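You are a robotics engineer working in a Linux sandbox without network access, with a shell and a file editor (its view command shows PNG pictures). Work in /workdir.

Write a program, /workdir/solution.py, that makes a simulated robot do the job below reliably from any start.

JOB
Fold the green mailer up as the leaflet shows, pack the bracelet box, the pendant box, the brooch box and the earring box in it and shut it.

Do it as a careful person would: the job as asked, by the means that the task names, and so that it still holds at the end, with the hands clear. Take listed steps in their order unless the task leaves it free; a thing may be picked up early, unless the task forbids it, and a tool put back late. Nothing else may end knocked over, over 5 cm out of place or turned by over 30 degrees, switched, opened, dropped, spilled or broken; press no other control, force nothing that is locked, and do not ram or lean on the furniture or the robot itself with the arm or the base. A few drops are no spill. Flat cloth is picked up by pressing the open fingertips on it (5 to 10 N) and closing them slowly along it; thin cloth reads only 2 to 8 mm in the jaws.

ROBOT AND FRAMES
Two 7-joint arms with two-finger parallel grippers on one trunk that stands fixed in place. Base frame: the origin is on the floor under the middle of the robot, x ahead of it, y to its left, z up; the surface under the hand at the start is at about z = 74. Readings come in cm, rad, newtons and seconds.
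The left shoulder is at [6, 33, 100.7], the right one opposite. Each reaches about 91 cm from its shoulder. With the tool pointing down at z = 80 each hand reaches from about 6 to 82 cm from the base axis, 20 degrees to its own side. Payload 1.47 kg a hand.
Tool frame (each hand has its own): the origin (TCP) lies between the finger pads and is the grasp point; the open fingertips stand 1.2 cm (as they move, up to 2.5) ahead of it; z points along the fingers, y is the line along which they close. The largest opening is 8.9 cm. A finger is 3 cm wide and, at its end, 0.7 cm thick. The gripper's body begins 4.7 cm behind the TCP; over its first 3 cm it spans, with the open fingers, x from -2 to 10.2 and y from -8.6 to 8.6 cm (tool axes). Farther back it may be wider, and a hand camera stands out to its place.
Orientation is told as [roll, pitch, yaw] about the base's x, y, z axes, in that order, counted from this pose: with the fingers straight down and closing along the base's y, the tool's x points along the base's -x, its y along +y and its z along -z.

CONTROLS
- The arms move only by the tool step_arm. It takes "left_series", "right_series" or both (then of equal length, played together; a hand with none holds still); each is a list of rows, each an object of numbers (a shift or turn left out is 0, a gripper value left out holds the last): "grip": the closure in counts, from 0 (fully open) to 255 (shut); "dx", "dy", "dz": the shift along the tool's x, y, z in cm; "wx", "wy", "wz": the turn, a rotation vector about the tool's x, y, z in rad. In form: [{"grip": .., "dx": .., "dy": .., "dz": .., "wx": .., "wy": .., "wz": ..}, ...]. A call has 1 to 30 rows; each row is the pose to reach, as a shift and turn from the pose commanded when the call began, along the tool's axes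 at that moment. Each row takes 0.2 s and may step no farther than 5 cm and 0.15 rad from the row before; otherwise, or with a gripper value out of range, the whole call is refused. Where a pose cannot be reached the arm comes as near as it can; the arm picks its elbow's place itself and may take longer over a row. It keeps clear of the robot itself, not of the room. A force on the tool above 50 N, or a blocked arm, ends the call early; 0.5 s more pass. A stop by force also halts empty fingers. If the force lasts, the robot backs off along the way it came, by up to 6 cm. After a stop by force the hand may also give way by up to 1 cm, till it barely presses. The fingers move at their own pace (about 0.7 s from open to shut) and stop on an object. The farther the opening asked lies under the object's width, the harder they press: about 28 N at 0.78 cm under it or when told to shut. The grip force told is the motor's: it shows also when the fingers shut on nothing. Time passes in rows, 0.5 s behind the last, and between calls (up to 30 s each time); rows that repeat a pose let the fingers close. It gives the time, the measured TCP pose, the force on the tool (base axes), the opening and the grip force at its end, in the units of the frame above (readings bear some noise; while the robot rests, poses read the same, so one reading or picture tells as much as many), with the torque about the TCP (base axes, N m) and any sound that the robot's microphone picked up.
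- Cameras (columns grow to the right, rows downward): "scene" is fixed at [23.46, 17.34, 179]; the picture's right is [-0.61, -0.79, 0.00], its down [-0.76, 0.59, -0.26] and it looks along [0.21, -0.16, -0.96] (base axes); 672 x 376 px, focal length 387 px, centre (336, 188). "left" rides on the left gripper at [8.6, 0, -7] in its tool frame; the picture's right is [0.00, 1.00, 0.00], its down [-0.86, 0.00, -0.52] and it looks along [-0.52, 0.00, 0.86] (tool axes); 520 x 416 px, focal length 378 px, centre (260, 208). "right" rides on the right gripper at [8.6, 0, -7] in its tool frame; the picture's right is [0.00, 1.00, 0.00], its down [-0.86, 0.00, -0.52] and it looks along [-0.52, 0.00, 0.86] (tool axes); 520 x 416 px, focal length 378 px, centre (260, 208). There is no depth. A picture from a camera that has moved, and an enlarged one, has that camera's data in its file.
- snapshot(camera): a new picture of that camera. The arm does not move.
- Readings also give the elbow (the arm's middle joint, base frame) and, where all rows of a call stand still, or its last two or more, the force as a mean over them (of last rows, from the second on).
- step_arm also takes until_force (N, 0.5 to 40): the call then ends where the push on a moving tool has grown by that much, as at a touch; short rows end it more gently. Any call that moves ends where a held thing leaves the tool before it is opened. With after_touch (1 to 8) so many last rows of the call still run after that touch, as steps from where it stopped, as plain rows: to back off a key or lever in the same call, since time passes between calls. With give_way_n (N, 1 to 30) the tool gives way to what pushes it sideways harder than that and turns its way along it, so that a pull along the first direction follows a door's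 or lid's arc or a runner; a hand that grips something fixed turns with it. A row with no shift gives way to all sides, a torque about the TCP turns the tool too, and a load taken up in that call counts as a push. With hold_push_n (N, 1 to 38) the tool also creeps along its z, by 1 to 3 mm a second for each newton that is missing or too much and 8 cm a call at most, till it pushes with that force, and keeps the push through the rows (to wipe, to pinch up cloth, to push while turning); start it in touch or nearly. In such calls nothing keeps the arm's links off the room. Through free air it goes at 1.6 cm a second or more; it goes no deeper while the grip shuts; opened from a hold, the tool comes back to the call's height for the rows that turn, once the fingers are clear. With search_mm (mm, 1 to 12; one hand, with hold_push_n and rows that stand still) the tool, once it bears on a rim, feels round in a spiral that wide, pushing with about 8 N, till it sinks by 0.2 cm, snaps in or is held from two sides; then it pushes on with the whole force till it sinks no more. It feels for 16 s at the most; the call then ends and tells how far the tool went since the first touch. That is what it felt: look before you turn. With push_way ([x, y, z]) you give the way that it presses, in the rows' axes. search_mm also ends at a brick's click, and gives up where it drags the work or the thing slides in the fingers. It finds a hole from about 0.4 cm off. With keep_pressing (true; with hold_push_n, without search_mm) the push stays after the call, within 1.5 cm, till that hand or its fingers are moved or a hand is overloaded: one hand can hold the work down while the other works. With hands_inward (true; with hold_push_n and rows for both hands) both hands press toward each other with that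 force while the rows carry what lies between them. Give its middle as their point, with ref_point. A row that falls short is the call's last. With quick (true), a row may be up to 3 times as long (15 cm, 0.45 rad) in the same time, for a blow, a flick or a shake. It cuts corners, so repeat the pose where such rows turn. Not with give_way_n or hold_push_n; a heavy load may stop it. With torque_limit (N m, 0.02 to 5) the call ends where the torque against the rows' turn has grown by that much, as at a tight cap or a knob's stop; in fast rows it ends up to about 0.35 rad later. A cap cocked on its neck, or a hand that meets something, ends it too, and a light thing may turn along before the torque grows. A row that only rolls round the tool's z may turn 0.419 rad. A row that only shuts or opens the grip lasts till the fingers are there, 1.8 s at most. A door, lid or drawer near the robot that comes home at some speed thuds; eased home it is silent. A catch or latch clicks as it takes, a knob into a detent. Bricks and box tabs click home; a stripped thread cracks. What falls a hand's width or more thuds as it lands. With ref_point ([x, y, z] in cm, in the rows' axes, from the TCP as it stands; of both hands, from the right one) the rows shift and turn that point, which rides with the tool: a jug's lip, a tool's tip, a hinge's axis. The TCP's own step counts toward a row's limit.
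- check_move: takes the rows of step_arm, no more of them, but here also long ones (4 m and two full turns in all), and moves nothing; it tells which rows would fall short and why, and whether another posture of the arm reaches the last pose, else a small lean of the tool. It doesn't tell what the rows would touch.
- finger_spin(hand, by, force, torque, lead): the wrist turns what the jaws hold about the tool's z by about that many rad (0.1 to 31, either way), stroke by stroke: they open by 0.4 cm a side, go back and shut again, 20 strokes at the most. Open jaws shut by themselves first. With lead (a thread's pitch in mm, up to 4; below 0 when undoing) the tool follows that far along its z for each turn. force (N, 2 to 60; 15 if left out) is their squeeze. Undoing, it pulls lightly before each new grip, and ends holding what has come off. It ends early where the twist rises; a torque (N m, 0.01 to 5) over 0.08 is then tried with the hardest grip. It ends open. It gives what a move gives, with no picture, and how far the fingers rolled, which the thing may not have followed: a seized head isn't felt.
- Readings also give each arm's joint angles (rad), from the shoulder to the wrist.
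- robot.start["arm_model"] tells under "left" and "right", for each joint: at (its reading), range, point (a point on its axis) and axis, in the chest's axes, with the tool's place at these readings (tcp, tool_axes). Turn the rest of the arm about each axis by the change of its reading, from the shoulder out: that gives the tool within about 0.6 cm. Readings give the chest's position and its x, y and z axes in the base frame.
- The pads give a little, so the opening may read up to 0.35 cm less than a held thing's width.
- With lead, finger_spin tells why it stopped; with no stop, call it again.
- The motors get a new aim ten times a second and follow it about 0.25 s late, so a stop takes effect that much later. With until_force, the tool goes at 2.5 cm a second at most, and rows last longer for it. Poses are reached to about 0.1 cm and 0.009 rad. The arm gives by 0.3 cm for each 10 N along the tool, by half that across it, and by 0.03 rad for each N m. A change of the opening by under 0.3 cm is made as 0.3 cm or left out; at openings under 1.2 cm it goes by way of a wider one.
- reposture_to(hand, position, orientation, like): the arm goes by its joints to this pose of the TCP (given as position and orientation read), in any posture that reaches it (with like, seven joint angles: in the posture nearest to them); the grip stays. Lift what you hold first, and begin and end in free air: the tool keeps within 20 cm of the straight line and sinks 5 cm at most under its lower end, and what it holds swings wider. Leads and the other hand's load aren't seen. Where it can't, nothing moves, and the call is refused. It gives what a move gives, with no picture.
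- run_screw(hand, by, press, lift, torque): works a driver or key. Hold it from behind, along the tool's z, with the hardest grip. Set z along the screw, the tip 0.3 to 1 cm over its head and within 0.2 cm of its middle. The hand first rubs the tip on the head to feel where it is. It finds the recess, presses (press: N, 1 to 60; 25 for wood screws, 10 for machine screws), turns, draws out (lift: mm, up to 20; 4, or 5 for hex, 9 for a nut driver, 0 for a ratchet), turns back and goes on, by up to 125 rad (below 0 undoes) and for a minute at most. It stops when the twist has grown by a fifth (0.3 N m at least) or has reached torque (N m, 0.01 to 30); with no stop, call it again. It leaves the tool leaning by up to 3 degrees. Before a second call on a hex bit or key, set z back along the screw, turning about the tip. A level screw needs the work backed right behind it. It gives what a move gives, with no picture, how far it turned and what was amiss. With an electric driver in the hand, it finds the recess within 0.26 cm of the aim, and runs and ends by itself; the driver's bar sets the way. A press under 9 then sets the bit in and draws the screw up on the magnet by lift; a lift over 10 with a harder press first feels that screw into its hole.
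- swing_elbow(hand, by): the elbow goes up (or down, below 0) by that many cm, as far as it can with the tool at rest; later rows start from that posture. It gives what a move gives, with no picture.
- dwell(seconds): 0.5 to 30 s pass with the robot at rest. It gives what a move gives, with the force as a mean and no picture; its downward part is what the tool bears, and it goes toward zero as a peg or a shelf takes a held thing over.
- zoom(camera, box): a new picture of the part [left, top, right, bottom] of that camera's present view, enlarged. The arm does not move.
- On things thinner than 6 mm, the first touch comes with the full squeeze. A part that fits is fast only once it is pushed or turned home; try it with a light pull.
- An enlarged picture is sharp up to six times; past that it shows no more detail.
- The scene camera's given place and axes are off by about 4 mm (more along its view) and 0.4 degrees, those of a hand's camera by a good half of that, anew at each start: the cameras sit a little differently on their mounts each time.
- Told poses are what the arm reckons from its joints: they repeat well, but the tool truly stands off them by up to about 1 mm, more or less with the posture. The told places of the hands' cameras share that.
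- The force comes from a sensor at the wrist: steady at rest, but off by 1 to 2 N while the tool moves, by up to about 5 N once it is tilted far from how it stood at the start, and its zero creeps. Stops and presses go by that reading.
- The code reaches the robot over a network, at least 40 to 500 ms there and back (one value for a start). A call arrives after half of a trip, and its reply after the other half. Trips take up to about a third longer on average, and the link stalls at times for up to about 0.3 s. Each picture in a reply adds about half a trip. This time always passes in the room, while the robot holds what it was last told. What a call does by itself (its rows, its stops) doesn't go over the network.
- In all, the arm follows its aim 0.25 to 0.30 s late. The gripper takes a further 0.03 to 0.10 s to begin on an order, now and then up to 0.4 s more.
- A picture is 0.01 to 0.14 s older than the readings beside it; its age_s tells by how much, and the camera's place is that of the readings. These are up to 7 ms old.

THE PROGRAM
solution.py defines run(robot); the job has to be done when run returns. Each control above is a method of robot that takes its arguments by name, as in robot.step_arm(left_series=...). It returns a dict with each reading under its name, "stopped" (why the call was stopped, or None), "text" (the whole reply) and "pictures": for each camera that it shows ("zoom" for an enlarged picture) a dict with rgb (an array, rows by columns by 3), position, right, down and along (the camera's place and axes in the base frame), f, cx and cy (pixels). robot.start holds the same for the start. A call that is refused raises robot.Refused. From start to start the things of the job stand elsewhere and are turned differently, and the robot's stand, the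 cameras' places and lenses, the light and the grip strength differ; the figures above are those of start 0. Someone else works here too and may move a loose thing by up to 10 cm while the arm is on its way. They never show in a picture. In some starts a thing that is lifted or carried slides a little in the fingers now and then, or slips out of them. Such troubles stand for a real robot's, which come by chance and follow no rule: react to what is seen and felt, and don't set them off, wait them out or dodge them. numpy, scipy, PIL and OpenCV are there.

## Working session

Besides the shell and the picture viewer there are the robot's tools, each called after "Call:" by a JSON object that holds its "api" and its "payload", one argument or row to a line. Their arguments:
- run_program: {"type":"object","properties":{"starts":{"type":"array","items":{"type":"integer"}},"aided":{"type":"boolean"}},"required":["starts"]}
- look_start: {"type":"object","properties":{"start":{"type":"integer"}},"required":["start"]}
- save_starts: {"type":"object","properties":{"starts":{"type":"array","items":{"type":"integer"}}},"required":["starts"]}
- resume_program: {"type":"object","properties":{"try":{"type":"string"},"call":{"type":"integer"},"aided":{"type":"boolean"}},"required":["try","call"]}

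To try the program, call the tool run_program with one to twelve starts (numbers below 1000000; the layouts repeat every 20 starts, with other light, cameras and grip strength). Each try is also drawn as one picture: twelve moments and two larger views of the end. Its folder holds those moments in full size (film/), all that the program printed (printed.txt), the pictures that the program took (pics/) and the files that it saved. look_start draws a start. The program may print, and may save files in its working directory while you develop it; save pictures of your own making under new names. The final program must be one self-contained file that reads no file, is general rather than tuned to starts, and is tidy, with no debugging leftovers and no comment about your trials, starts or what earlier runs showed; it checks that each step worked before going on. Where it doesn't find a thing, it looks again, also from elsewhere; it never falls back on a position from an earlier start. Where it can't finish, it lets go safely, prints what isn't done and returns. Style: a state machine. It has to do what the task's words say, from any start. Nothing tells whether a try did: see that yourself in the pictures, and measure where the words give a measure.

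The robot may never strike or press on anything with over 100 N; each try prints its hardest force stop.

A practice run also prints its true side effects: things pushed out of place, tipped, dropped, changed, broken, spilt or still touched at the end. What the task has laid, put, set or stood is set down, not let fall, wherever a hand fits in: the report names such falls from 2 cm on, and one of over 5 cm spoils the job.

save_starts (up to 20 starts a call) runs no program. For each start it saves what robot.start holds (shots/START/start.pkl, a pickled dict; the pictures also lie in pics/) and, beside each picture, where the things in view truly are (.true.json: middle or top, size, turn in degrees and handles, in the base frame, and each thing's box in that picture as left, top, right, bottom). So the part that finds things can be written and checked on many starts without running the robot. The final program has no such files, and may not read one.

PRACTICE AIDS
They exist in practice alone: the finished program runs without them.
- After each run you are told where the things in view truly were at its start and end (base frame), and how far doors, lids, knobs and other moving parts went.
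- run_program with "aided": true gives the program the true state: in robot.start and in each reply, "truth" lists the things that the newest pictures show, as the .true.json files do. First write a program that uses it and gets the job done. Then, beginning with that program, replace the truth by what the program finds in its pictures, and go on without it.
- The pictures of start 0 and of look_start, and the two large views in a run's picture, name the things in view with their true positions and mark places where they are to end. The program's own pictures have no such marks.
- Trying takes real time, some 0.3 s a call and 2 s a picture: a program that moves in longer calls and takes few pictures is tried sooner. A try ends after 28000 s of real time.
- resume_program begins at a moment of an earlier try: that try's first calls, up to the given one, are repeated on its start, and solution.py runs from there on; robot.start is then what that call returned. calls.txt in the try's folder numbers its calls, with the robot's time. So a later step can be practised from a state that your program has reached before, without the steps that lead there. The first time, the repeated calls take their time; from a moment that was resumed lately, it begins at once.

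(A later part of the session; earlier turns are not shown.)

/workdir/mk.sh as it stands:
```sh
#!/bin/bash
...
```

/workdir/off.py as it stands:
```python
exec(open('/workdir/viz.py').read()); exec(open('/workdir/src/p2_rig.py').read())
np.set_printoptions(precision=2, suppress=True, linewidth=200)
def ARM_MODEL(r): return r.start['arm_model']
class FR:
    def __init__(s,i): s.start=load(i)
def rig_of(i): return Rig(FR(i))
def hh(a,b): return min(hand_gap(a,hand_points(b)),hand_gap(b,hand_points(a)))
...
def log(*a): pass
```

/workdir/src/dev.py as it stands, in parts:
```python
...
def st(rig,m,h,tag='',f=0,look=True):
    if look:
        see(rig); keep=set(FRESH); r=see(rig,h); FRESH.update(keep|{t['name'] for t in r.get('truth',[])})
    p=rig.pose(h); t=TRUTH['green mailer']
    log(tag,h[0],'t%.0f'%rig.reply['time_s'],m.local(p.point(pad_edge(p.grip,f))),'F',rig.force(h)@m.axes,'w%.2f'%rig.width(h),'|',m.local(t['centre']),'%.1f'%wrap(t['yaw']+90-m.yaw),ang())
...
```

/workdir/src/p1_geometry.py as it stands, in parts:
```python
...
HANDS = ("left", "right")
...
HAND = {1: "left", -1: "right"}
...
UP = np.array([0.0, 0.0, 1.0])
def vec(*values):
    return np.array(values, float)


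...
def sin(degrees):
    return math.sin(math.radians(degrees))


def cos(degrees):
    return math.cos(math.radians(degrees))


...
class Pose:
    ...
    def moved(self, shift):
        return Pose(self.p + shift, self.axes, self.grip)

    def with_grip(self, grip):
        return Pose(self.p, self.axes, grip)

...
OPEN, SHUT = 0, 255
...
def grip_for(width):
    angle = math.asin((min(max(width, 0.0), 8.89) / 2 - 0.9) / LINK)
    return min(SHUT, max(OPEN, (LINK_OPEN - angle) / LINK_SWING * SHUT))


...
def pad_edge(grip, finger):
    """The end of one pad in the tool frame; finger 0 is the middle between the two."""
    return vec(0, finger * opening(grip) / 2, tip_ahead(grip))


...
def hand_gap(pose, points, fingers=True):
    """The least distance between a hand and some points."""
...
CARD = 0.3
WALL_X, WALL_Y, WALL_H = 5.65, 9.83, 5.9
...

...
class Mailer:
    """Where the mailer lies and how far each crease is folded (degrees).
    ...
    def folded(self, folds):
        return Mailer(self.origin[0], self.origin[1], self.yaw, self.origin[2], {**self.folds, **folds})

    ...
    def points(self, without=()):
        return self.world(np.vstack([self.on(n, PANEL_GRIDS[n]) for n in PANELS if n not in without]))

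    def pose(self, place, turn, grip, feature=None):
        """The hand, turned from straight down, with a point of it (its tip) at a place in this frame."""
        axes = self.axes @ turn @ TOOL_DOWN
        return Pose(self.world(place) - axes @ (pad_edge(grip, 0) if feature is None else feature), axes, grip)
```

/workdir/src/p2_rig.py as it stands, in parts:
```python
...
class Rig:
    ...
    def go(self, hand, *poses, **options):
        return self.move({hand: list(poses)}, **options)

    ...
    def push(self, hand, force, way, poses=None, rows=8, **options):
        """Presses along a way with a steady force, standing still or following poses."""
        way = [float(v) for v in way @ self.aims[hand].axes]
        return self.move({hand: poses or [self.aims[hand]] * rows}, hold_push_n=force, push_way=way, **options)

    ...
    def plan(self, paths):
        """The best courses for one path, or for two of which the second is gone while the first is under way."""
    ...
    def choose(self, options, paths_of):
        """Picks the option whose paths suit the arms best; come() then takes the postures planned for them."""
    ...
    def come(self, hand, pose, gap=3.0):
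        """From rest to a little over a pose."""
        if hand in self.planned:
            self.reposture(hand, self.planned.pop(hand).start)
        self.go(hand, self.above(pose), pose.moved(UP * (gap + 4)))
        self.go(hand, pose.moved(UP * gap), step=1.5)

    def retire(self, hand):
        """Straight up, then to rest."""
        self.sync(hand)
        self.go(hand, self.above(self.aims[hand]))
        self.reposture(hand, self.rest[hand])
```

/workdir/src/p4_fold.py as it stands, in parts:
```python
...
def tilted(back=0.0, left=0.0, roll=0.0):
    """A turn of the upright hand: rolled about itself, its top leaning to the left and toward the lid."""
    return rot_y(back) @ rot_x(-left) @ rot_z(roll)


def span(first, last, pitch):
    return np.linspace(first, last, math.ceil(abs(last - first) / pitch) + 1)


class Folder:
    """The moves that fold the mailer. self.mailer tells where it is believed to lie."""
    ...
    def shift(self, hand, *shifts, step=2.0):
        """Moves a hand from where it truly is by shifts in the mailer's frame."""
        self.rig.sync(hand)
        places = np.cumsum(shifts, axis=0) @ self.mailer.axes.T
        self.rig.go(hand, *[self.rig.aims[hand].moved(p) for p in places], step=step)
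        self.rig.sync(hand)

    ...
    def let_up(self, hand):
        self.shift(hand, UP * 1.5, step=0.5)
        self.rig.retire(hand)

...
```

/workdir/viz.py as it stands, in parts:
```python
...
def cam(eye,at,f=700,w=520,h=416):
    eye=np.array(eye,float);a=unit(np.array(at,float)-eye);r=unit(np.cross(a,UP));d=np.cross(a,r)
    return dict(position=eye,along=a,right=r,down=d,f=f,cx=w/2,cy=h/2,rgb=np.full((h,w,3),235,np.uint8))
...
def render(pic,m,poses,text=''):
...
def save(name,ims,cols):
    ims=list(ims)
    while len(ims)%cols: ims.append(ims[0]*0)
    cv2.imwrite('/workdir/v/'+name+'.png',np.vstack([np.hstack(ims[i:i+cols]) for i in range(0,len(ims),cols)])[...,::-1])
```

```bash
cd /workdir
cat > src/p5_lid.py <<'E'

    # The lid stands upright on the back wall; its wings are pushed round like the ears.

    def on_front_corner(self, side, z=3.2, width=0.0):
        return self.mailer.pose((-2.7 + (3.2 - z) * 0.27, side * 9.5, z), tilted(-15), grip_for(width))

    def clamp_tray(self, side):
        rig, hand = self.rig, HAND[side]
        rig.come(hand, self.on_front_corner(side, 7, 3.5), 1)
        rig.go(hand, self.on_front_corner(side, 7, 3.5), self.on_front_corner(side, 3.2, 3.5), self.on_front_corner(side), step=1.5)
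        rig.grip(hand, SHUT); st(rig,self.mailer,hand,'clamp')
        rig.shift(hand, UP * -0.2)

    def free_tray(self, side):
        rig, hand = self.rig, HAND[side]
        rig.grip(hand, grip_for(3.0))
        rig.go(hand, self.on_front_corner(side, 8, 3.0), step=1.5)
        rig.retire(hand)

    def wing_path(self, side):
        outward = self.mailer.axes[:, 1] * side
        places = [(9.6, 13.0), (7.3, 13.0), (5.5, 13.0), (4.0, 12.5), (2.9, 11.6), (2.2, 10.3), (2.1, 9.0), (2.2, 8.0),
                  (2.4, 7.0), (2.7, 6.2), (3.0, 5.5)]
        path = [self.mailer.pose((x, side * y, 11.2), tilted(np.interp(y, (6, 11), (-12, 0)), 50 * side), SHUT) for x, y in places]
        return [path[0].moved(outward * 3)] + path

    def fold_wing(self, side):
        rig, hand, path = self.rig, HAND[side], self.wing_path(side)
        rig.choose([0], lambda _: {HAND[-side]: [self.on_front_corner(-side)], hand: path[::3]})
        self.clamp_tray(-side)
        rig.come(hand, path[0])
        for k in range(0,12,3):
            rig.go(hand, *path[k:k+3], step=1.2); st(rig,self.mailer,hand,'w%d'%k)
        rig.go(hand, path[7], path[6].moved(self.mailer.axes[:, 1] * side * 7), step=2); st(rig,self.mailer,hand,'out')
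        rig.retire(hand)

    # The tuck flap is broken in between the fingers, then held doubled over while the lid swings down.

    def at_tuck(self, side, lid, tuck, along, lean, width, finger=0):
        """The hand with its tip (0), rear pad (1) or front pad (-1) on the tuck flap, or on the lid where along is below 0."""
        corner = vec(WALL_X - LID * sin(lid), 2.5 * side, LID_HINGE + LID * cos(lid))
        angle, grip = lid + (tuck if along > 0 else 0), grip_for(width)
        place = corner + along * vec(-sin(angle), 0, cos(angle)) + abs(finger) * CARD / 2 * vec(cos(angle), 0, sin(angle))
        return self.mailer.pose(place, tilted(-lean, 0, -90 * side), grip, pad_edge(grip, finger * side))

    def breaking_path(self, side):
        return [self.at_tuck(side, -t / 7, t, 1.3, t * 6 / 7, 0) for t in span(0, 70, 7)]

    def doubling_path(self, side):
        return [self.at_tuck(side, 0, t, s, lean, w, -1) for t, s, lean, w in
                ((5, 4.4, -15, 3), (20, 4.2, -15, 3), (40, 4.0, -15, 3.5), (60, 3.8, -15, 4.5), (80, 3.6, -15, 5), (95, 3.5, -15, 5),
                 (110, 3.5, -15, 4.5), (122, 3.5, -15, 3.9), (132, 3.5, -15, 3.0), (134, 3.5, -15, 2.75))]

    def shutting_path(self, side):
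        path = [self.at_tuck(side, a, 134, -2.9, a - 15, 2.75, 1) for a in span(0, 68, 5)]
        path += [self.at_tuck(side, 68, 0, -2.9, lean, w, 1) for lean, w in ((40, 3.0), (27, 3.7), (15, 4.7), (8, 6))]
        return path + [self.at_tuck(side, a, 0, -2.9, 8, 6, 1) for a in span(72, 88, 4)]

    def shut_lid(self, side):
        rig, hand = self.rig, HAND[side]
        breaking, doubling, shutting = self.breaking_path(side), self.doubling_path(side), self.shutting_path(side)
        rig.choose([0], lambda _: {hand: breaking[::3] + doubling[::4] + shutting[::4]})
        first = breaking[0].with_grip(grip_for(5))
        rig.come(hand, first, 5)
        rig.go(hand, first, first.with_grip(SHUT), step=1.5)
        rig.grip(hand, SHUT); st(rig,self.mailer,hand,'gripped')
        rig.go(hand, *breaking[1:6]); st(rig,self.mailer,hand,'b1')
        rig.go(hand, *breaking[6:]); st(rig,self.mailer,hand,'b2')
        rig.go(hand, *breaking[:3:-1])
        rig.grip(hand, grip_for(3)); st(rig,self.mailer,hand,'let go')
        rig.shift(hand, rig.aims[hand].axes[:, 2] * -5.5)
        rig.go(hand, doubling[0].moved(UP * 2.5))
        for k in range(0,10,2):
            rig.go(hand, *doubling[k:k+2], step=1.0); st(rig,self.mailer,hand,'d%d'%k)
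        self.free_tray(-side); st(rig,self.mailer,hand,'free')
        for k in range(0,len(shutting),3):
            rig.go(hand, *shutting[k:k+3], step=1.0); st(rig,self.mailer,hand,'s%d'%k,side)
        rig.push(hand, 10, -UP); st(rig,self.mailer,hand,'pressed',side)
        self.let_up(hand); st(rig,self.mailer,hand,'end',side)
E
python3 - <<'E'
s=open('src/p1_geometry.py').read()
s=s.replace("WALL_X, WALL_Y, WALL_H = 5.65, 9.83, 5.9","WALL_X, WALL_Y, WALL_H = 5.65, 9.83, 5.9\nLID, LID_HINGE = 10.96, 6.04")
open('src/p1_geometry.py','w').write(s)
E
sed -i 's#src/p4_fold.py src/dev.py#src/p4_fold.py src/p5_lid.py src/dev.py#' mk.sh
sed -i "s#exec(open('/workdir/src/p4_fold.py').read())#exec(open('/workdir/src/p4_fold.py').read()+open('/workdir/src/p5_lid.py').read())#" off.py
cat > t5.py <<'E'
exec(open('/workdir/off.py').read())
rig=rig_of(13); f=Folder(rig)
for h in HANDS: rig.reply[h+'_joint angles']=list(rig.rest[h])
TRAY={'front':90,'back':90,**{(n,s):90 for n in('front ear','back ear','outer','top','inner') for s in(1,-1)}}
for x in (42,46,50):
  for y in (-6,0,4):
    f.mailer=Mailer(x,y,0,74.,TRAY); row=[]
    for side in (1,-1):
        row.append(rig.plan({HAND[-side]:[f.on_front_corner(-side)],HAND[side]:f.wing_path(side)[::3]})[0])
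        row.append(rig.plan({HAND[-side]:[f.on_front_corner(-side)],HAND[side]:f.breaking_path(side)[::3]+f.doubling_path(side)[::4]+f.shutting_path(side)[::4]})[0])
    print(x,y,np.array(row))
f.mailer=m=Mailer(44,0,0,74.,TRAY); side=-1; H=f.on_front_corner(1)
print('hh',np.array([hh(H,p) for p in f.wing_path(side)[::2]+f.breaking_path(side)[::2]+f.doubling_path(side)[::3]]))
ims=[]; c=cam((44,-70,90),(44,0,86),700)
for fo,p in (({'lid':-10,'tuck':70},f.breaking_path(side)[-1]),({'tuck':28},f.doubling_path(side)[1]),({'tuck':134},f.doubling_path(side)[-1]),({'tuck':134,'lid':68},f.shutting_path(side)[14]),({'tuck':105,'lid':68},f.shutting_path(side)[17]),({'tuck':90,'lid':88},f.shutting_path(side)[-1])):
    mm=m.folded({**fo,('wing',1):90,('wing',-1):90}); ims.append(render(c,mm,[p])[20:,60:-20]); print(round(hand_gap(p,mm.points()),2),end=' ')
save('a',ims,3)
E
python3 t5.py
```

```text
42 -6 [ 1.16 -1.37  1.16 -0.19]
42 0 [ 1.16 -0.7   1.16 -0.7 ]
42 4 [ 0.94 -0.34  1.16 -1.13]
46 -6 [ 1.16 -1.69  1.16 -0.7 ]
46 0 [ 1.16 -1.11  1.16 -1.1 ]
46 4 [ 0.94 -0.79  1.16 -1.48]
50 -6 [ 1.15 -1.91  1.15 -1.01]
50 0 [ 1.15 -1.35  1.15 -1.34]
50 4 [ 0.94 -1.05  1.15 -1.71]
hh [4.   4.   4.   4.   4.   4.   4.   4.   4.   3.66 2.1  2.05 4.   4.   4.   4.  ]
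0.08 0.19 0.09 0.17 0.2 0.16 
```

View /workdir/v/a.png

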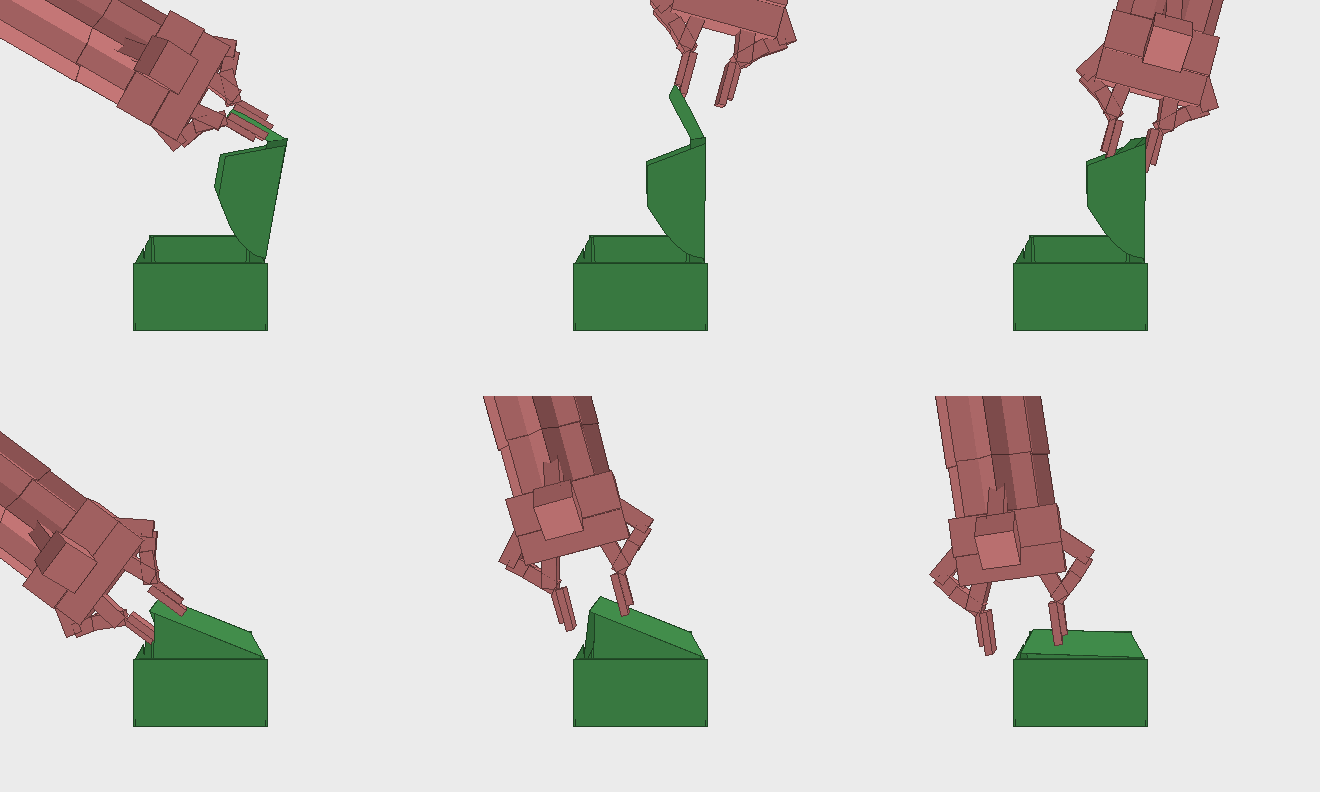

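```bash
cd /workdir && ls && wc -l src/*.py && cat mk.sh lg.sh off.py && cat src/p1_geometry.py
```

```text
ikchk.py
lg.sh
mk.sh
mont.py
off.py
pics
runs
shots
solution.py
src
start0
t1.py
t2.py
t3.py
t4.py
t5.py
v
viz.py
   55 src/dev.py
   13 src/e1.py
   22 src/e2.py
   41 src/e3.py
   17 src/e4.py
   14 src/e5.py
    8 src/e6.py
    2 src/e7.py
    5 src/e8.py
    7 src/e9.py
  111 src/lib0.py
  401 src/p1_geometry.py
  191 src/p2_rig.py
  325 src/p4_fold.py
   79 src/p5_lid.py
 1291 total
#!/bin/bash
cd /workdir; cat src/p1_geometry.py src/p2_rig.py src/p4_fold.py src/p5_lid.py src/dev.py "$@" > solution.py; python3 -c "import ast;ast.parse(open('solution.py').read())"
cd /workdir; d=$(ls -d runs/*|tail -1); cat $d/log.txt | sed 's/ [A-Za-z]*~[-0-9.]*//g; s/  */ /g; s/\[ /[/g; s/ \]/]/g; s/; the commanded pose.*//' | if [ -n "$1" ]; then sed -E "s/ ($1)=[-0-9.]*//g"; else cat; fi
exec(open('/workdir/viz.py').read()); exec(open('/workdir/src/p2_rig.py').read())
np.set_printoptions(precision=2, suppress=True, linewidth=200)
def ARM_MODEL(r): return r.start['arm_model']
class FR:
    def __init__(s,i): s.start=load(i)
def rig_of(i): return Rig(FR(i))
def hh(a,b): return min(hand_gap(a,hand_points(b)),hand_gap(b,hand_points(a)))
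exec(open('/workdir/src/p4_fold.py').read()+open('/workdir/src/p5_lid.py').read())
def log(*a): pass
import collections
import itertools
import math
import re

import cv2
import numpy as np
from scipy import ndimage
from scipy.optimize import least_squares
from scipy.spatial.transform import Rotation

# ----------------------------------------------------------------------------- geometry

HANDS = ("left", "right")
SIDE = {"left": 1, "right": -1}
HAND = {1: "left", -1: "right"}
TOOL_DOWN = np.diag([-1.0, 1.0, -1.0])
UP = np.array([0.0, 0.0, 1.0])


def vec(*values):
    return np.array(values, float)


def unit(v):
    return v / np.linalg.norm(v)


def sin(degrees):
    return math.sin(math.radians(degrees))


def cos(degrees):
    return math.cos(math.radians(degrees))


def wrap(degrees, period=360.0):
    return (degrees + period / 2) % period - period / 2


def turn_about(axis, radians):
    x, y, z = axis
    k = np.array([[0, -z, y], [z, 0, -x], [-y, x, 0]])
    return np.eye(3) + math.sin(radians) * k + (1 - math.cos(radians)) * k @ k


def rot_x(degrees):
    return turn_about((1, 0, 0), math.radians(degrees))


def rot_y(degrees):
    return turn_about((0, 1, 0), math.radians(degrees))


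def rot_z(degrees):
    return turn_about((0, 0, 1), math.radians(degrees))


def rotvec(matrix):
    return cv2.Rodrigues(np.ascontiguousarray(matrix))[0].ravel()


def from_rotvec(vector):
    return cv2.Rodrigues(np.asarray(vector, float))[0]


class Pose:
    """A place of the TCP, the tool's axes, and the grip in counts."""

    def __init__(self, p, axes, grip):
        self.p, self.axes, self.grip = np.asarray(p, float), axes, grip

    def moved(self, shift):
        return Pose(self.p + shift, self.axes, self.grip)

    def with_grip(self, grip):
        return Pose(self.p, self.axes, grip)

    def point(self, local):
        return self.p + self.axes @ local

    def towards(self, other, part):
        turn = from_rotvec(rotvec(self.axes.T @ other.axes) * part)
        return Pose(self.p + (other.p - self.p) * part, self.axes @ turn, other.grip)

    def upright(self):
        """The tool's axes after the least turn that points it straight down."""
        axis = np.cross(self.axes[:, 2], -UP)
        length = np.linalg.norm(axis)
        return self.axes if length < 1e-6 else turn_about(axis / length, math.atan2(length, -self.axes[2, 2])) @ self.axes

    def gap(self, other):
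        return np.linalg.norm(other.p - self.p), np.linalg.norm(rotvec(self.axes.T @ other.axes))


def in_steps(path, step, turn):
    """A path of poses with further ones put in between."""
    poses = [path[0]]
    for a, b in zip(path, path[1:]):
        count = max(1, math.ceil(max(np.array(a.gap(b)) / (step, turn))))
        poses += [a.towards(b, (k + 1) / count) for k in range(count)]
    return poses


# ----------------------------------------------------------------------------- the gripper

OPEN, SHUT = 0, 255
LINK, LINK_OPEN, LINK_SWING = 5.5, math.radians(40.15), 0.85


def link_angle(grip):
    return LINK_OPEN - LINK_SWING * grip / SHUT


def opening(grip):
    return max(0.0, 2 * (0.9 + LINK * math.sin(link_angle(grip))))


def grip_for(width):
    angle = math.asin((min(max(width, 0.0), 8.89) / 2 - 0.9) / LINK)
    return min(SHUT, max(OPEN, (LINK_OPEN - angle) / LINK_SWING * SHUT))


def tip_ahead(grip):
    return LINK * math.cos(link_angle(grip)) - 3.0


def pad_edge(grip, finger):
    """The end of one pad in the tool frame; finger 0 is the middle between the two."""
    return vec(0, finger * opening(grip) / 2, tip_ahead(grip))


def bar(a, b, half_x, half_across):
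    """A box from a to b, both (y, z) in the tool frame."""
    a, b = vec(0, *a), vec(0, *b)
    along = unit(b - a)
    axes = np.column_stack([vec(1, 0, 0), np.cross(along, vec(1, 0, 0)), along])
    return (a + b) / 2, axes, vec(half_x, half_across, np.linalg.norm(b - a) / 2)


class HandShape:
    """The gripper, its camera and the arm's last link as boxes in the tool frame."""

    _made = {}

    @classmethod
    def at(cls, grip):
        key = int(round(grip / 5))
        if key not in cls._made:
            cls._made[key] = cls(key * 5)
        return cls._made[key]

    def __init__(self, grip):
        pad, tip, swing = opening(grip) / 2, tip_ahead(grip), link_angle(grip) + 0.454
        knee = 3.5 + 4.9 * math.sin(swing), -9.1 + 4.9 * math.cos(swing)
        fingers, rest = [], []
        for s in (1, -1):
            fingers += [bar((s * (pad + 0.35), tip - 4), (s * (pad + 0.35), tip), 1.6, 0.35),
                        bar((s * (pad + 1.0), tip - 4.6), (s * (pad + 1.0), tip - 0.8), 0.8, 0.3)]
            rest += [bar((s * (pad + 0.7), tip - 4.2), (s * (pad + 2.9), tip - 6.4), 1.5, 0.65),
                     bar((s * 2.0, -7.6), (s * (pad + 1.3), tip - 4.3), 1.5, 0.7),
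                     bar((s * (pad + 2.6), tip - 6.1), (s * knee[0], knee[1]), 0.8, 0.7),
                     bar((s * 3.5, -9.1), (s * (knee[0] + 0.3), knee[1] + 0.2), 0.8, 0.8)]
        rest += [bar((0, -7.5), (0, -4.7), 2.4, 5.0), bar((0, -11), (0, -7.5), 3.1, 5.0),
                 (vec(-4.4, 0, -9.7), np.eye(3), vec(1.2, 1.6, 1.9)),
                 (vec(9.4, 0, -8.3), rot_y(-31), vec(1.6, 1.6, 1.6)),
                 (vec(6.0, 0, -11.3), rot_y(-31), vec(3.5, 0.7, 0.7))]
        for angle in (0, 45):
            rest += [(vec(0, 0, -13.5), rot_z(angle), vec(3.4, 3.4, 2.5)),
                     (vec(0, 0, -22.5), rot_z(angle), vec(3.5, 3.5, 6.5))]
        boxes = fingers + rest
        self.fingers = len(fingers)
        self.centres, self.axes, self.halves = (np.array(part) for part in zip(*boxes))
        self.outline = []
        for centre, axes, half in boxes:
            ticks = [np.linspace(-h, h, int(h / 1.1) + 2) for h in half]
            grid = np.stack(np.meshgrid(*ticks), -1).reshape(-1, 3)
            self.outline.append(centre + grid[(np.abs(grid) > half - 1e-6).any(1)] @ axes.T)
        self.finger_points = np.vstack(self.outline[:self.fingers])
        self.body_points = np.vstack(self.outline[self.fingers:])
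        self.points = np.vstack(self.outline)

    def distances(self, local):
        """How far each point lies from each box (rows: boxes)."""
        over = np.abs((local[None] - self.centres[:, None]) @ self.axes) - self.halves[:, None]
        return np.linalg.norm(np.maximum(over, 0), axis=2) + np.minimum(over.max(2), 0)


def hand_gap(pose, points, fingers=True):
    """The least distance between a hand and some points."""
    shape = HandShape.at(pose.grip)
    local = (points - pose.p) @ pose.axes
    local = local[(np.abs(local[:, 1]) < 13) & (local[:, 0] > -9) & (local[:, 0] < 16) & (local[:, 2] < 7)]
    if not len(local):
        return 4.0
    return min(4.0, shape.distances(local)[0 if fingers else shape.fingers:].min())


def hand_points(pose, fingers=True):
    shape = HandShape.at(pose.grip)
    return pose.p + (shape.points if fingers else shape.body_points) @ pose.axes.T


# ----------------------------------------------------------------------------- the arms

class ArmModel:
    """Kinematics of one arm, from the joint axes that the robot tells."""

    def __init__(self, told, chest, chest_axes):
        turn = np.array(chest_axes, float).T
        self.home = np.array(told["at"])
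        self.low, self.high = np.array(told["range"]).T
        self.points = np.array(told["point"]) @ turn.T + chest
        self.axes = np.array([unit(turn @ a) for a in told["axis"]])
        self.tcp = turn @ told["tcp"] + chest
        self.tool = Rotation.from_matrix(turn @ np.array(told["tool_axes"]).T).as_matrix()
        self.skews = np.array([[[0, -z, y], [z, 0, -x], [-y, x, 0]] for x, y, z in self.axes])
        self.squares = self.skews @ self.skews

    def forward(self, joints):
        """The TCP, the tool's axes, and each joint's point and axis."""
        change = (joints - self.home)[:, None, None]
        turns = np.eye(3) + np.sin(change) * self.skews + (1 - np.cos(change)) * self.squares
        turn, shift = np.eye(3), np.zeros(3)
        points, axes = np.empty((7, 3)), np.empty((7, 3))
        for i in range(7):
            points[i], axes[i] = turn @ self.points[i] + shift, turn @ self.axes[i]
            turn = turn @ turns[i]
            shift = points[i] - turn @ self.points[i]
        return turn @ self.tcp + shift, turn @ self.tool, points, axes

    def seeds(self, pose, joints):
        """Postures to start a search from: the arm swung toward the pose, the wrist rolled either way."""
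        joints = joints.copy()
        there, here = pose.point(vec(0, 0, -25)) - self.points[1], self.forward(joints)[0] - self.points[1]
        joints[0] += (math.atan2(there[1], there[0]) - math.atan2(here[1], here[0])) * self.axes[0, 2]
        _, tool, _, axes = self.forward(joints)
        turn = tool.T @ pose.axes
        roll = joints[6] + math.atan2(turn[1, 0] - turn[0, 1], turn[0, 0] + turn[1, 1]) * (axes[6] @ tool[:, 2])
        rolls = [r for r in roll + 2 * math.pi * np.arange(-1, 2) if abs(r) < 3.9]
        return [np.append(joints[:6], np.clip(r, self.low[6] + 0.1, self.high[6] - 0.1)) for r in rolls]

    def solve(self, pose, joints, rounds=25):
        """The joint angles near the given ones that reach a pose, or None."""
        joints = np.array(joints, float)
        for _ in range(rounds):
            tcp, tool, points, axes = self.forward(joints)
            miss = np.concatenate([(pose.p - tcp) / 25, rotvec(pose.axes @ tool.T)])
            if np.abs(miss).max() < 2e-3:
                return joints
            jacobian = np.vstack([np.cross(axes, tcp - points).T / 25, axes.T])
            stuck = (joints <= self.low + 0.061) | (joints >= self.high - 0.061)
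            jacobian[:, stuck & (np.sign(jacobian.T @ miss) == np.sign(joints - (self.low + self.high) / 2))] = 0
            step = jacobian.T @ np.linalg.solve(jacobian @ jacobian.T + 1e-3 * np.eye(6), miss)
            joints = np.clip(joints + step * min(1.0, 0.5 / np.abs(step).max(initial=1e-9)),
                             self.low + 0.06, self.high - 0.06)
        return None

    def swivels(self, pose, joints):
        """The postures that reach the same pose with the elbow swung to either side."""
        found = [joints]
        for way in (1, -1):
            now, last = joints, None
            for _ in range(7):
                tcp, _, points, axes = self.forward(now)
                idle = np.linalg.svd(np.vstack([np.cross(axes, tcp - points).T / 25, axes.T]))[2][-1]
                last = idle * (way if last is None else np.sign(idle @ last))
                now = self.solve(pose, np.clip(now + 0.4 * last, self.low, self.high))
                if now is None:
                    break
                found.append(now)
        return found

    def follow(self, poses, joints):
        """The joint angles along poses, as the robot would pick them; or None."""
        found = []
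        for pose in poses:
            joints = self.solve(pose, joints)
            if joints is None:
                return None
            found.append(joints)
        return np.array(found)

    def balls(self, joints):
        """Centres of spheres (see BALL_RADII) that cover the arm, then the hand."""
        tcp, tool, points, axes = self.forward(joints)
        shoulder, elbow, wrist = points[1], points[3], points[5]
        centres = [shoulder - UP * 22, shoulder - UP * 11, shoulder, (shoulder + points[2]) / 2, points[2]]
        centres += [elbow + (wrist - elbow) * t for t in (0, 0.2, 0.4, 0.6, 0.8)]
        centres += [wrist - axes[5] * 4, wrist + axes[5] * 4] + [tcp - tool[:, 2] * back for back in (29, 23, 17)]
        return np.vstack([centres, tcp + HAND_BALLS @ tool.T])


ARM_BALLS = 15
HAND_BALLS = np.array([(9.4, 0, -8.5), (5, 0, -11), (0, 0, -10), (0, 5.5, -6.5), (0, -5.5, -6.5)])
BALL_RADII = np.array([6.5] * 5 + [6.5, 6.5, 6.0, 6.5, 6.5] + [4.5] * 2 + [4.5, 4.2, 4.0] + [3.5, 2.5, 5.0, 3.0, 3.0])


# ----------------------------------------------------------------------------- the mailer

CARD = 0.3
WALL_X, WALL_Y, WALL_H = 5.65, 9.83, 5.9
LID, LID_HINGE = 10.96, 6.04


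def mirrored(half):
    return half + [(x, -y) for x, y in reversed(half)]


def blank_panels():
    """Each panel's parent, a point of its crease, the crease's axis and its outline when flat."""
    notch = [(-10.49 - 1.08 * (1 - cos(a)), 1.08 * sin(a)) for a in (15, 45, 70, 90)]
    ear = [(5.95, 9.49), (5.95, 14.2), (6.4, 14.72), (9.7, 14.72), (11.1, 12.2), (11.3, 9.49)]
    wing = [(11.8, 8.72), (11.95, 9.6), (12.3, 10.3), (12.95, 11.2), (14.0, 12.2), (16.45, 13.72),
            (20.05, 13.72), (21.95, 8.72)]
    tuck = [(22.5, 8.24)] + [(25.57 + 2.3 * sin(a), 5.94 + 2.3 * cos(a)) for a in (0, 22, 45, 68, 90)]
    panels = {
        "base": (None, (0, 0), (0, 1), mirrored([(-WALL_X, WALL_Y), (WALL_X, WALL_Y)])),
        "front": ("base", (-WALL_X, 0), (0, 1), mirrored(notch + [(-11.57, 9.55), (-WALL_X, 9.55)])),
        "back": ("base", (WALL_X, 0), (0, -1), mirrored([(WALL_X, 9.55), (11.54, 9.55)])),
        "lid": ("back", (11.54, 0), (0, -1), mirrored([(11.54, 8.77), (22.5, 8.77)])),
        "tuck": ("lid", (22.5, 0), (0, -1), mirrored(tuck)),
    }
    for s in (1, -1):
        for name, parent, crease, outline in (
                ("front ear", "front", 9.49, [(-x, y) for x, y in ear]),
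                ("back ear", "back", 9.49, ear),
                ("wing", "lid", 8.72, wing),
                ("outer", "base", WALL_Y, [(-5.8, WALL_Y), (-5.8, 15.73), (5.8, 15.73), (5.8, WALL_Y)]),
                ("top", ("outer", s), 15.73, [(-5.35, 15.73), (-5.35, 16.4), (5.35, 16.4), (5.35, 15.73)]),
                ("inner", ("top", s), 16.4, [(-5.33, 16.4), (-5.07, 22.1), (5.07, 22.1), (5.33, 16.4)])):
            panels[name, s] = (parent, (0, s * crease), (s, 0), [(x, s * y) for x, y in outline])
    return panels


PANELS = blank_panels()


def panel_grid(outline, pitch=0.9):
    """Points all over a flat panel, its rim included."""
    rim = np.array(outline, float)
    points = [a + (b - a) * t for a, b in zip(rim, np.roll(rim, -1, 0))
              for t in np.arange(0, 1, pitch / max(np.linalg.norm(b - a), pitch))]
    contour = rim.astype(np.float32)
    points += [(x, y) for x in np.arange(rim[:, 0].min(), rim[:, 0].max(), 1.3 * pitch)
               for y in np.arange(rim[:, 1].min(), rim[:, 1].max(), 1.3 * pitch)
               if cv2.pointPolygonTest(contour, (x, y), True) > 0.3]
    return np.column_stack([np.array(points), np.zeros(len(points))])


PANEL_GRIDS = {name: panel_grid(panel[3]) for name, panel in PANELS.items()}


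class Mailer:
    """Where the mailer lies and how far each crease is folded (degrees).

    Its own frame: x from the base's middle toward the lid, y to the left, z up from the table.
    """

    def __init__(self, x, y, yaw, table, folds=None):
        self.origin, self.yaw = vec(x, y, table), yaw
        self.axes = rot_z(yaw)
        self.folds = dict.fromkeys(PANELS, 0.0)
        self.folds.update(folds or {})

    def folded(self, folds):
        return Mailer(self.origin[0], self.origin[1], self.yaw, self.origin[2], {**self.folds, **folds})

    def shifted(self, x, y):
        return Mailer(*self.world((x, y, 0))[:2], self.yaw, self.origin[2], self.folds)

    def towards(self, other, part):
        x, y, table = self.origin + (other.origin - self.origin) * part
        return Mailer(x, y, self.yaw + (other.yaw - self.yaw) * part, table, self.folds)

    def world(self, local):
        return self.origin + np.asarray(local, float) @ self.axes.T

    def local(self, world):
        return (np.asarray(world, float) - self.origin) @ self.axes

    def placing(self, name):
        """Turn and shift that take a panel's flat coordinates (z from mid-card) to the mailer's frame."""
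        parent, point, axis, _ = PANELS[name]
        if parent is None:
            return np.eye(3), UP * CARD / 2
        turn, shift = self.placing(parent)
        own, point = turn_about((*axis, 0), math.radians(self.folds[name])), vec(*point, 0)
        return turn @ own, shift + turn @ (point - own @ point)

    def on(self, name, flat):
        turn, shift = self.placing(name)
        return np.asarray(flat, float) @ turn.T + shift

    def points(self, without=()):
        return self.world(np.vstack([self.on(n, PANEL_GRIDS[n]) for n in PANELS if n not in without]))

    def pose(self, place, turn, grip, feature=None):
        """The hand, turned from straight down, with a point of it (its tip) at a place in this frame."""
        axes = self.axes @ turn @ TOOL_DOWN
        return Pose(self.world(place) - axes @ (pad_edge(grip, 0) if feature is None else feature), axes, grip)
```

```bash
cd /workdir && cat src/p2_rig.py
```

```text
# ----------------------------------------------------------------------------- moving the robot

class Trouble(Exception):
    """A step could not be done."""


Course = collections.namedtuple("Course", "mark start balls work")
TABLE, CRUISE, GIVE = 74.0, 27.0, 0.03
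WHY=[]
ROOM_WIDTH = {"left": 51.0, "right": 62.0}


class Rig:
    """The two arms: keeps track of what they were told and turns paths of poses into calls."""

    def __init__(self, robot):
        self.robot, self.reply = robot, robot.start
        chest = np.array(self.reply["chest position"])
        self.arms = {h: ArmModel(ARM_MODEL(robot)[h], chest, self.reply["chest axes"]) for h in HANDS}
        self.aims, self.planned, self.rest = {}, {}, {}
        self.rest_place = {h: vec(38, 31 * SIDE[h], TABLE + CRUISE + 2) for h in HANDS}
        for hand, arm in self.arms.items():
            self.sync(hand, grip_for(self.width(hand)))
            pose = Pose(self.rest_place[hand], rot_z(180) @ TOOL_DOWN, OPEN)
            self.rest[hand] = arm.solve(pose, vec(0, -0.4, 0, 2.2, 0, 1.3, 0))

    def width(self, hand):
        return self.reply[hand + "_gripper_width"]

    def force(self, hand):
        return np.array(self.reply[hand + "_ft_force"])

    def joints(self, hand):
        return np.array(self.reply[hand + "_joint angles"])

    def pose(self, hand):
        axes = Rotation.from_euler("xyz", self.reply[hand + "_orientation"]).as_matrix() @ TOOL_DOWN
        return Pose(self.reply[hand + "_position"], axes, grip_for(self.width(hand)))

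    def sync(self, hand, grip=None):
        """Takes the measured pose for the commanded one."""
        self.aims[hand] = self.pose(hand).with_grip(self.aims[hand].grip if grip is None else grip)

    def call(self, name, **arguments):
        self.reply = getattr(self.robot, name)(**arguments)
        return self.reply

    def rows(self, paths, step, turn):
        """The paths cut into equally many poses, no farther apart than a step."""
        now, rows = {h: self.aims[h] for h in paths}, {h: [] for h in paths}
        for i in range(max(map(len, paths.values()))):
            goals = {h: path[min(i, len(path) - 1)] for h, path in paths.items()}
            gaps = np.array([now[h].gap(goal) for h, goal in goals.items()])
            count = max(1, math.ceil((gaps / (step, turn)).max() - 1e-6))
            for h, goal in goals.items():
                rows[h] += [now[h].towards(goal, (k + 1) / count) for k in range(count)]
            now = goals
        return rows

    def series(self, hand, poses):
        start, series = self.aims[hand], []
        for pose in poses:
            values = [*(pose.p - start.p) @ start.axes, *rotvec(start.axes.T @ pose.axes), pose.grip]
            series.append({k: round(float(v), 5) for k, v in zip(("dx", "dy", "dz", "wx", "wy", "wz", "grip"), values)})
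        return series

    def move(self, paths, step=4.0, turn=0.13, **options):
        """Plays paths (lists of poses, by hand) together. True if it ended at a touch that was asked for."""
        rows = self.rows(paths, step, turn)
        while any(rows.values()):
            count = min(30, int(2.8 / turn), *map(len, rows.values()))
            self.call("step_arm", **{h + "_series": self.series(h, r[:count]) for h, r in rows.items()}, **options)
            stop, short = self.reply["stopped"], "out of reach" in self.reply["text"]
            if stop and "left the tool" in stop:
                count = min(count, int(re.search(r"row (\d+)", stop).group(1)))
            for hand, poses in rows.items():
                self.aims[hand] = poses[count - 1]
                free = np.linalg.norm(self.force(hand)) < 3.5
                if stop or short or free and self.aims[hand].gap(self.pose(hand))[0] > 0.25:
                    self.sync(hand)
                elif "hold_push_n" in options:
                    self.sync(hand)
                    self.aims[hand] = self.aims[hand].moved(-GIVE * self.force(hand))
            if short:
                raise Trouble("an arm fell short of its way")
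            rows = {h: r[count:] for h, r in rows.items()}
            if stop and "left the tool" in stop:
                rows = self.rows(rows, step, turn)
            elif stop and "until_force" in options and "limit" not in stop:
                return True
            elif stop:
                raise Trouble(stop.split(";")[0])
        return False

    def go(self, hand, *poses, **options):
        return self.move({hand: list(poses)}, **options)

    def shift(self, hand, by, **options):
        return self.go(hand, self.aims[hand].moved(by), **options)

    def grip(self, hand, grip):
        self.go(hand, self.aims[hand].with_grip(grip))

    def push(self, hand, force, way, poses=None, rows=8, **options):
        """Presses along a way with a steady force, standing still or following poses."""
        way = [float(v) for v in way @ self.aims[hand].axes]
        return self.move({hand: poses or [self.aims[hand]] * rows}, hold_push_n=force, push_way=way, **options)

    def reposture(self, hand, joints):
        tcp, tool, _, _ = self.arms[hand].forward(joints)
        angles = Rotation.from_matrix(tool @ TOOL_DOWN).as_euler("xyz")
        self.call("reposture_to", hand=hand, position=tcp.tolist(), orientation=angles.tolist(), like=joints.tolist())
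        self.sync(hand)
        if self.reply["stopped"]:
            raise Trouble(self.reply["stopped"])

    def above(self, pose):
        return Pose((*pose.p[:2], max(TABLE + CRUISE, pose.p[2])), pose.axes, pose.grip)

    def courses(self, hand, path):
        """The ways in which an arm can go from rest along a path, each with a mark (1 is good, under 0 is bad)."""
        arm, found, top = self.arms[hand], [], self.above(path[0])
        down, work = in_steps([top, path[0]], 7, 0.25), in_steps(path, 7, 0.25)
        for seed in arm.seeds(top, self.rest[hand]):
            first = arm.solve(top, seed)
            for joints in [] if first is None else arm.swivels(top, first):
                on = arm.follow(down + work[1:], joints)
                if on is None:
                    continue
                lead = np.linspace(self.rest[hand], joints, 7)
                balls = np.array([arm.balls(j) for j in (*lead, *on)])
                swerve = np.array([arm.forward(j)[0] for j in lead]) - np.linspace(self.rest_place[hand], top.p, 7)
                rooms = ((np.minimum(on - arm.low, arm.high - on).min() - 0.06) / 0.2,
                         (ROOM_WIDTH[hand] - balls[..., 1] * SIDE[hand] - BALL_RADII).min() / 3,
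                         (np.linalg.norm(balls[:, 10:, None] - balls[:, None, :4], axis=3).min() - 12) / 4,
                         (balls[:, 4:ARM_BALLS, 2].min() - TABLE - 6) / 4, (balls[..., 0].min() + 14) / 4,
                         (1.0 - np.abs(np.diff(on, axis=0)).max()) / 0.5,
                         (17 - np.linalg.norm(swerve, axis=1).max()) / 5, (swerve[:, 2].min() + 4) / 2,
                         (np.maximum(balls[:, 4:7, 0] - 4, balls[:, 4:7, 1] * SIDE[hand] - 4).min() - 14) / 4)
                WHY.append(np.round(rooms,1))
                found.append(Course(min(1.0, *rooms) - 0.03 * np.linalg.norm((joints - self.rest[hand])[:6]),
                                    joints, balls, len(work)))
        return found

    def plan(self, paths):
        """The best courses for one path, or for two of which the second is gone while the first is under way."""
        options = [self.courses(hand, path) for hand, path in paths.items()]
        for hand in set(HANDS) - set(paths):
            options.insert(0, [Course(1.0, None, self.arms[hand].balls(self.joints(hand))[None], 1)])
        best = -math.inf, None
        for courses in itertools.product(*options):
            mark = min(course.mark for course in courses) + 0.1 * sum(course.mark for course in courses)
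            if mark > best[0]:
                first, second = courses
                gaps = np.linalg.norm(first.balls[-first.work:, None, :, None] - second.balls[:, None], axis=4)
                gaps[..., ARM_BALLS:, ARM_BALLS:] = np.inf
                mark = min(mark, ((gaps - BALL_RADII[:, None] - BALL_RADII).min() + 1) / 4)
            if mark > best[0]:
                best = mark, courses[-len(paths):]
        return best

    def choose(self, options, paths_of):
        """Picks the option whose paths suit the arms best; come() then takes the postures planned for them."""
        best = -0.3, None, None
        for option in options:
            paths = paths_of(option)
            mark, courses = self.plan(paths)
            log('  option',option,round(mark,2))
            if mark > best[0]:
                best = mark, option, dict(zip(paths, courses))
            if mark > 0.8:
                break
        if best[2] is None:
            raise Trouble("the arms cannot reach the work")
        self.planned = best[2]
        return best[1]

    def come(self, hand, pose, gap=3.0):
        """From rest to a little over a pose."""
        if hand in self.planned:
            self.reposture(hand, self.planned.pop(hand).start)
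        self.go(hand, self.above(pose), pose.moved(UP * (gap + 4)))
        self.go(hand, pose.moved(UP * gap), step=1.5)

    def retire(self, hand):
        """Straight up, then to rest."""
        self.sync(hand)
        self.go(hand, self.above(self.aims[hand]))
        self.reposture(hand, self.rest[hand])
```

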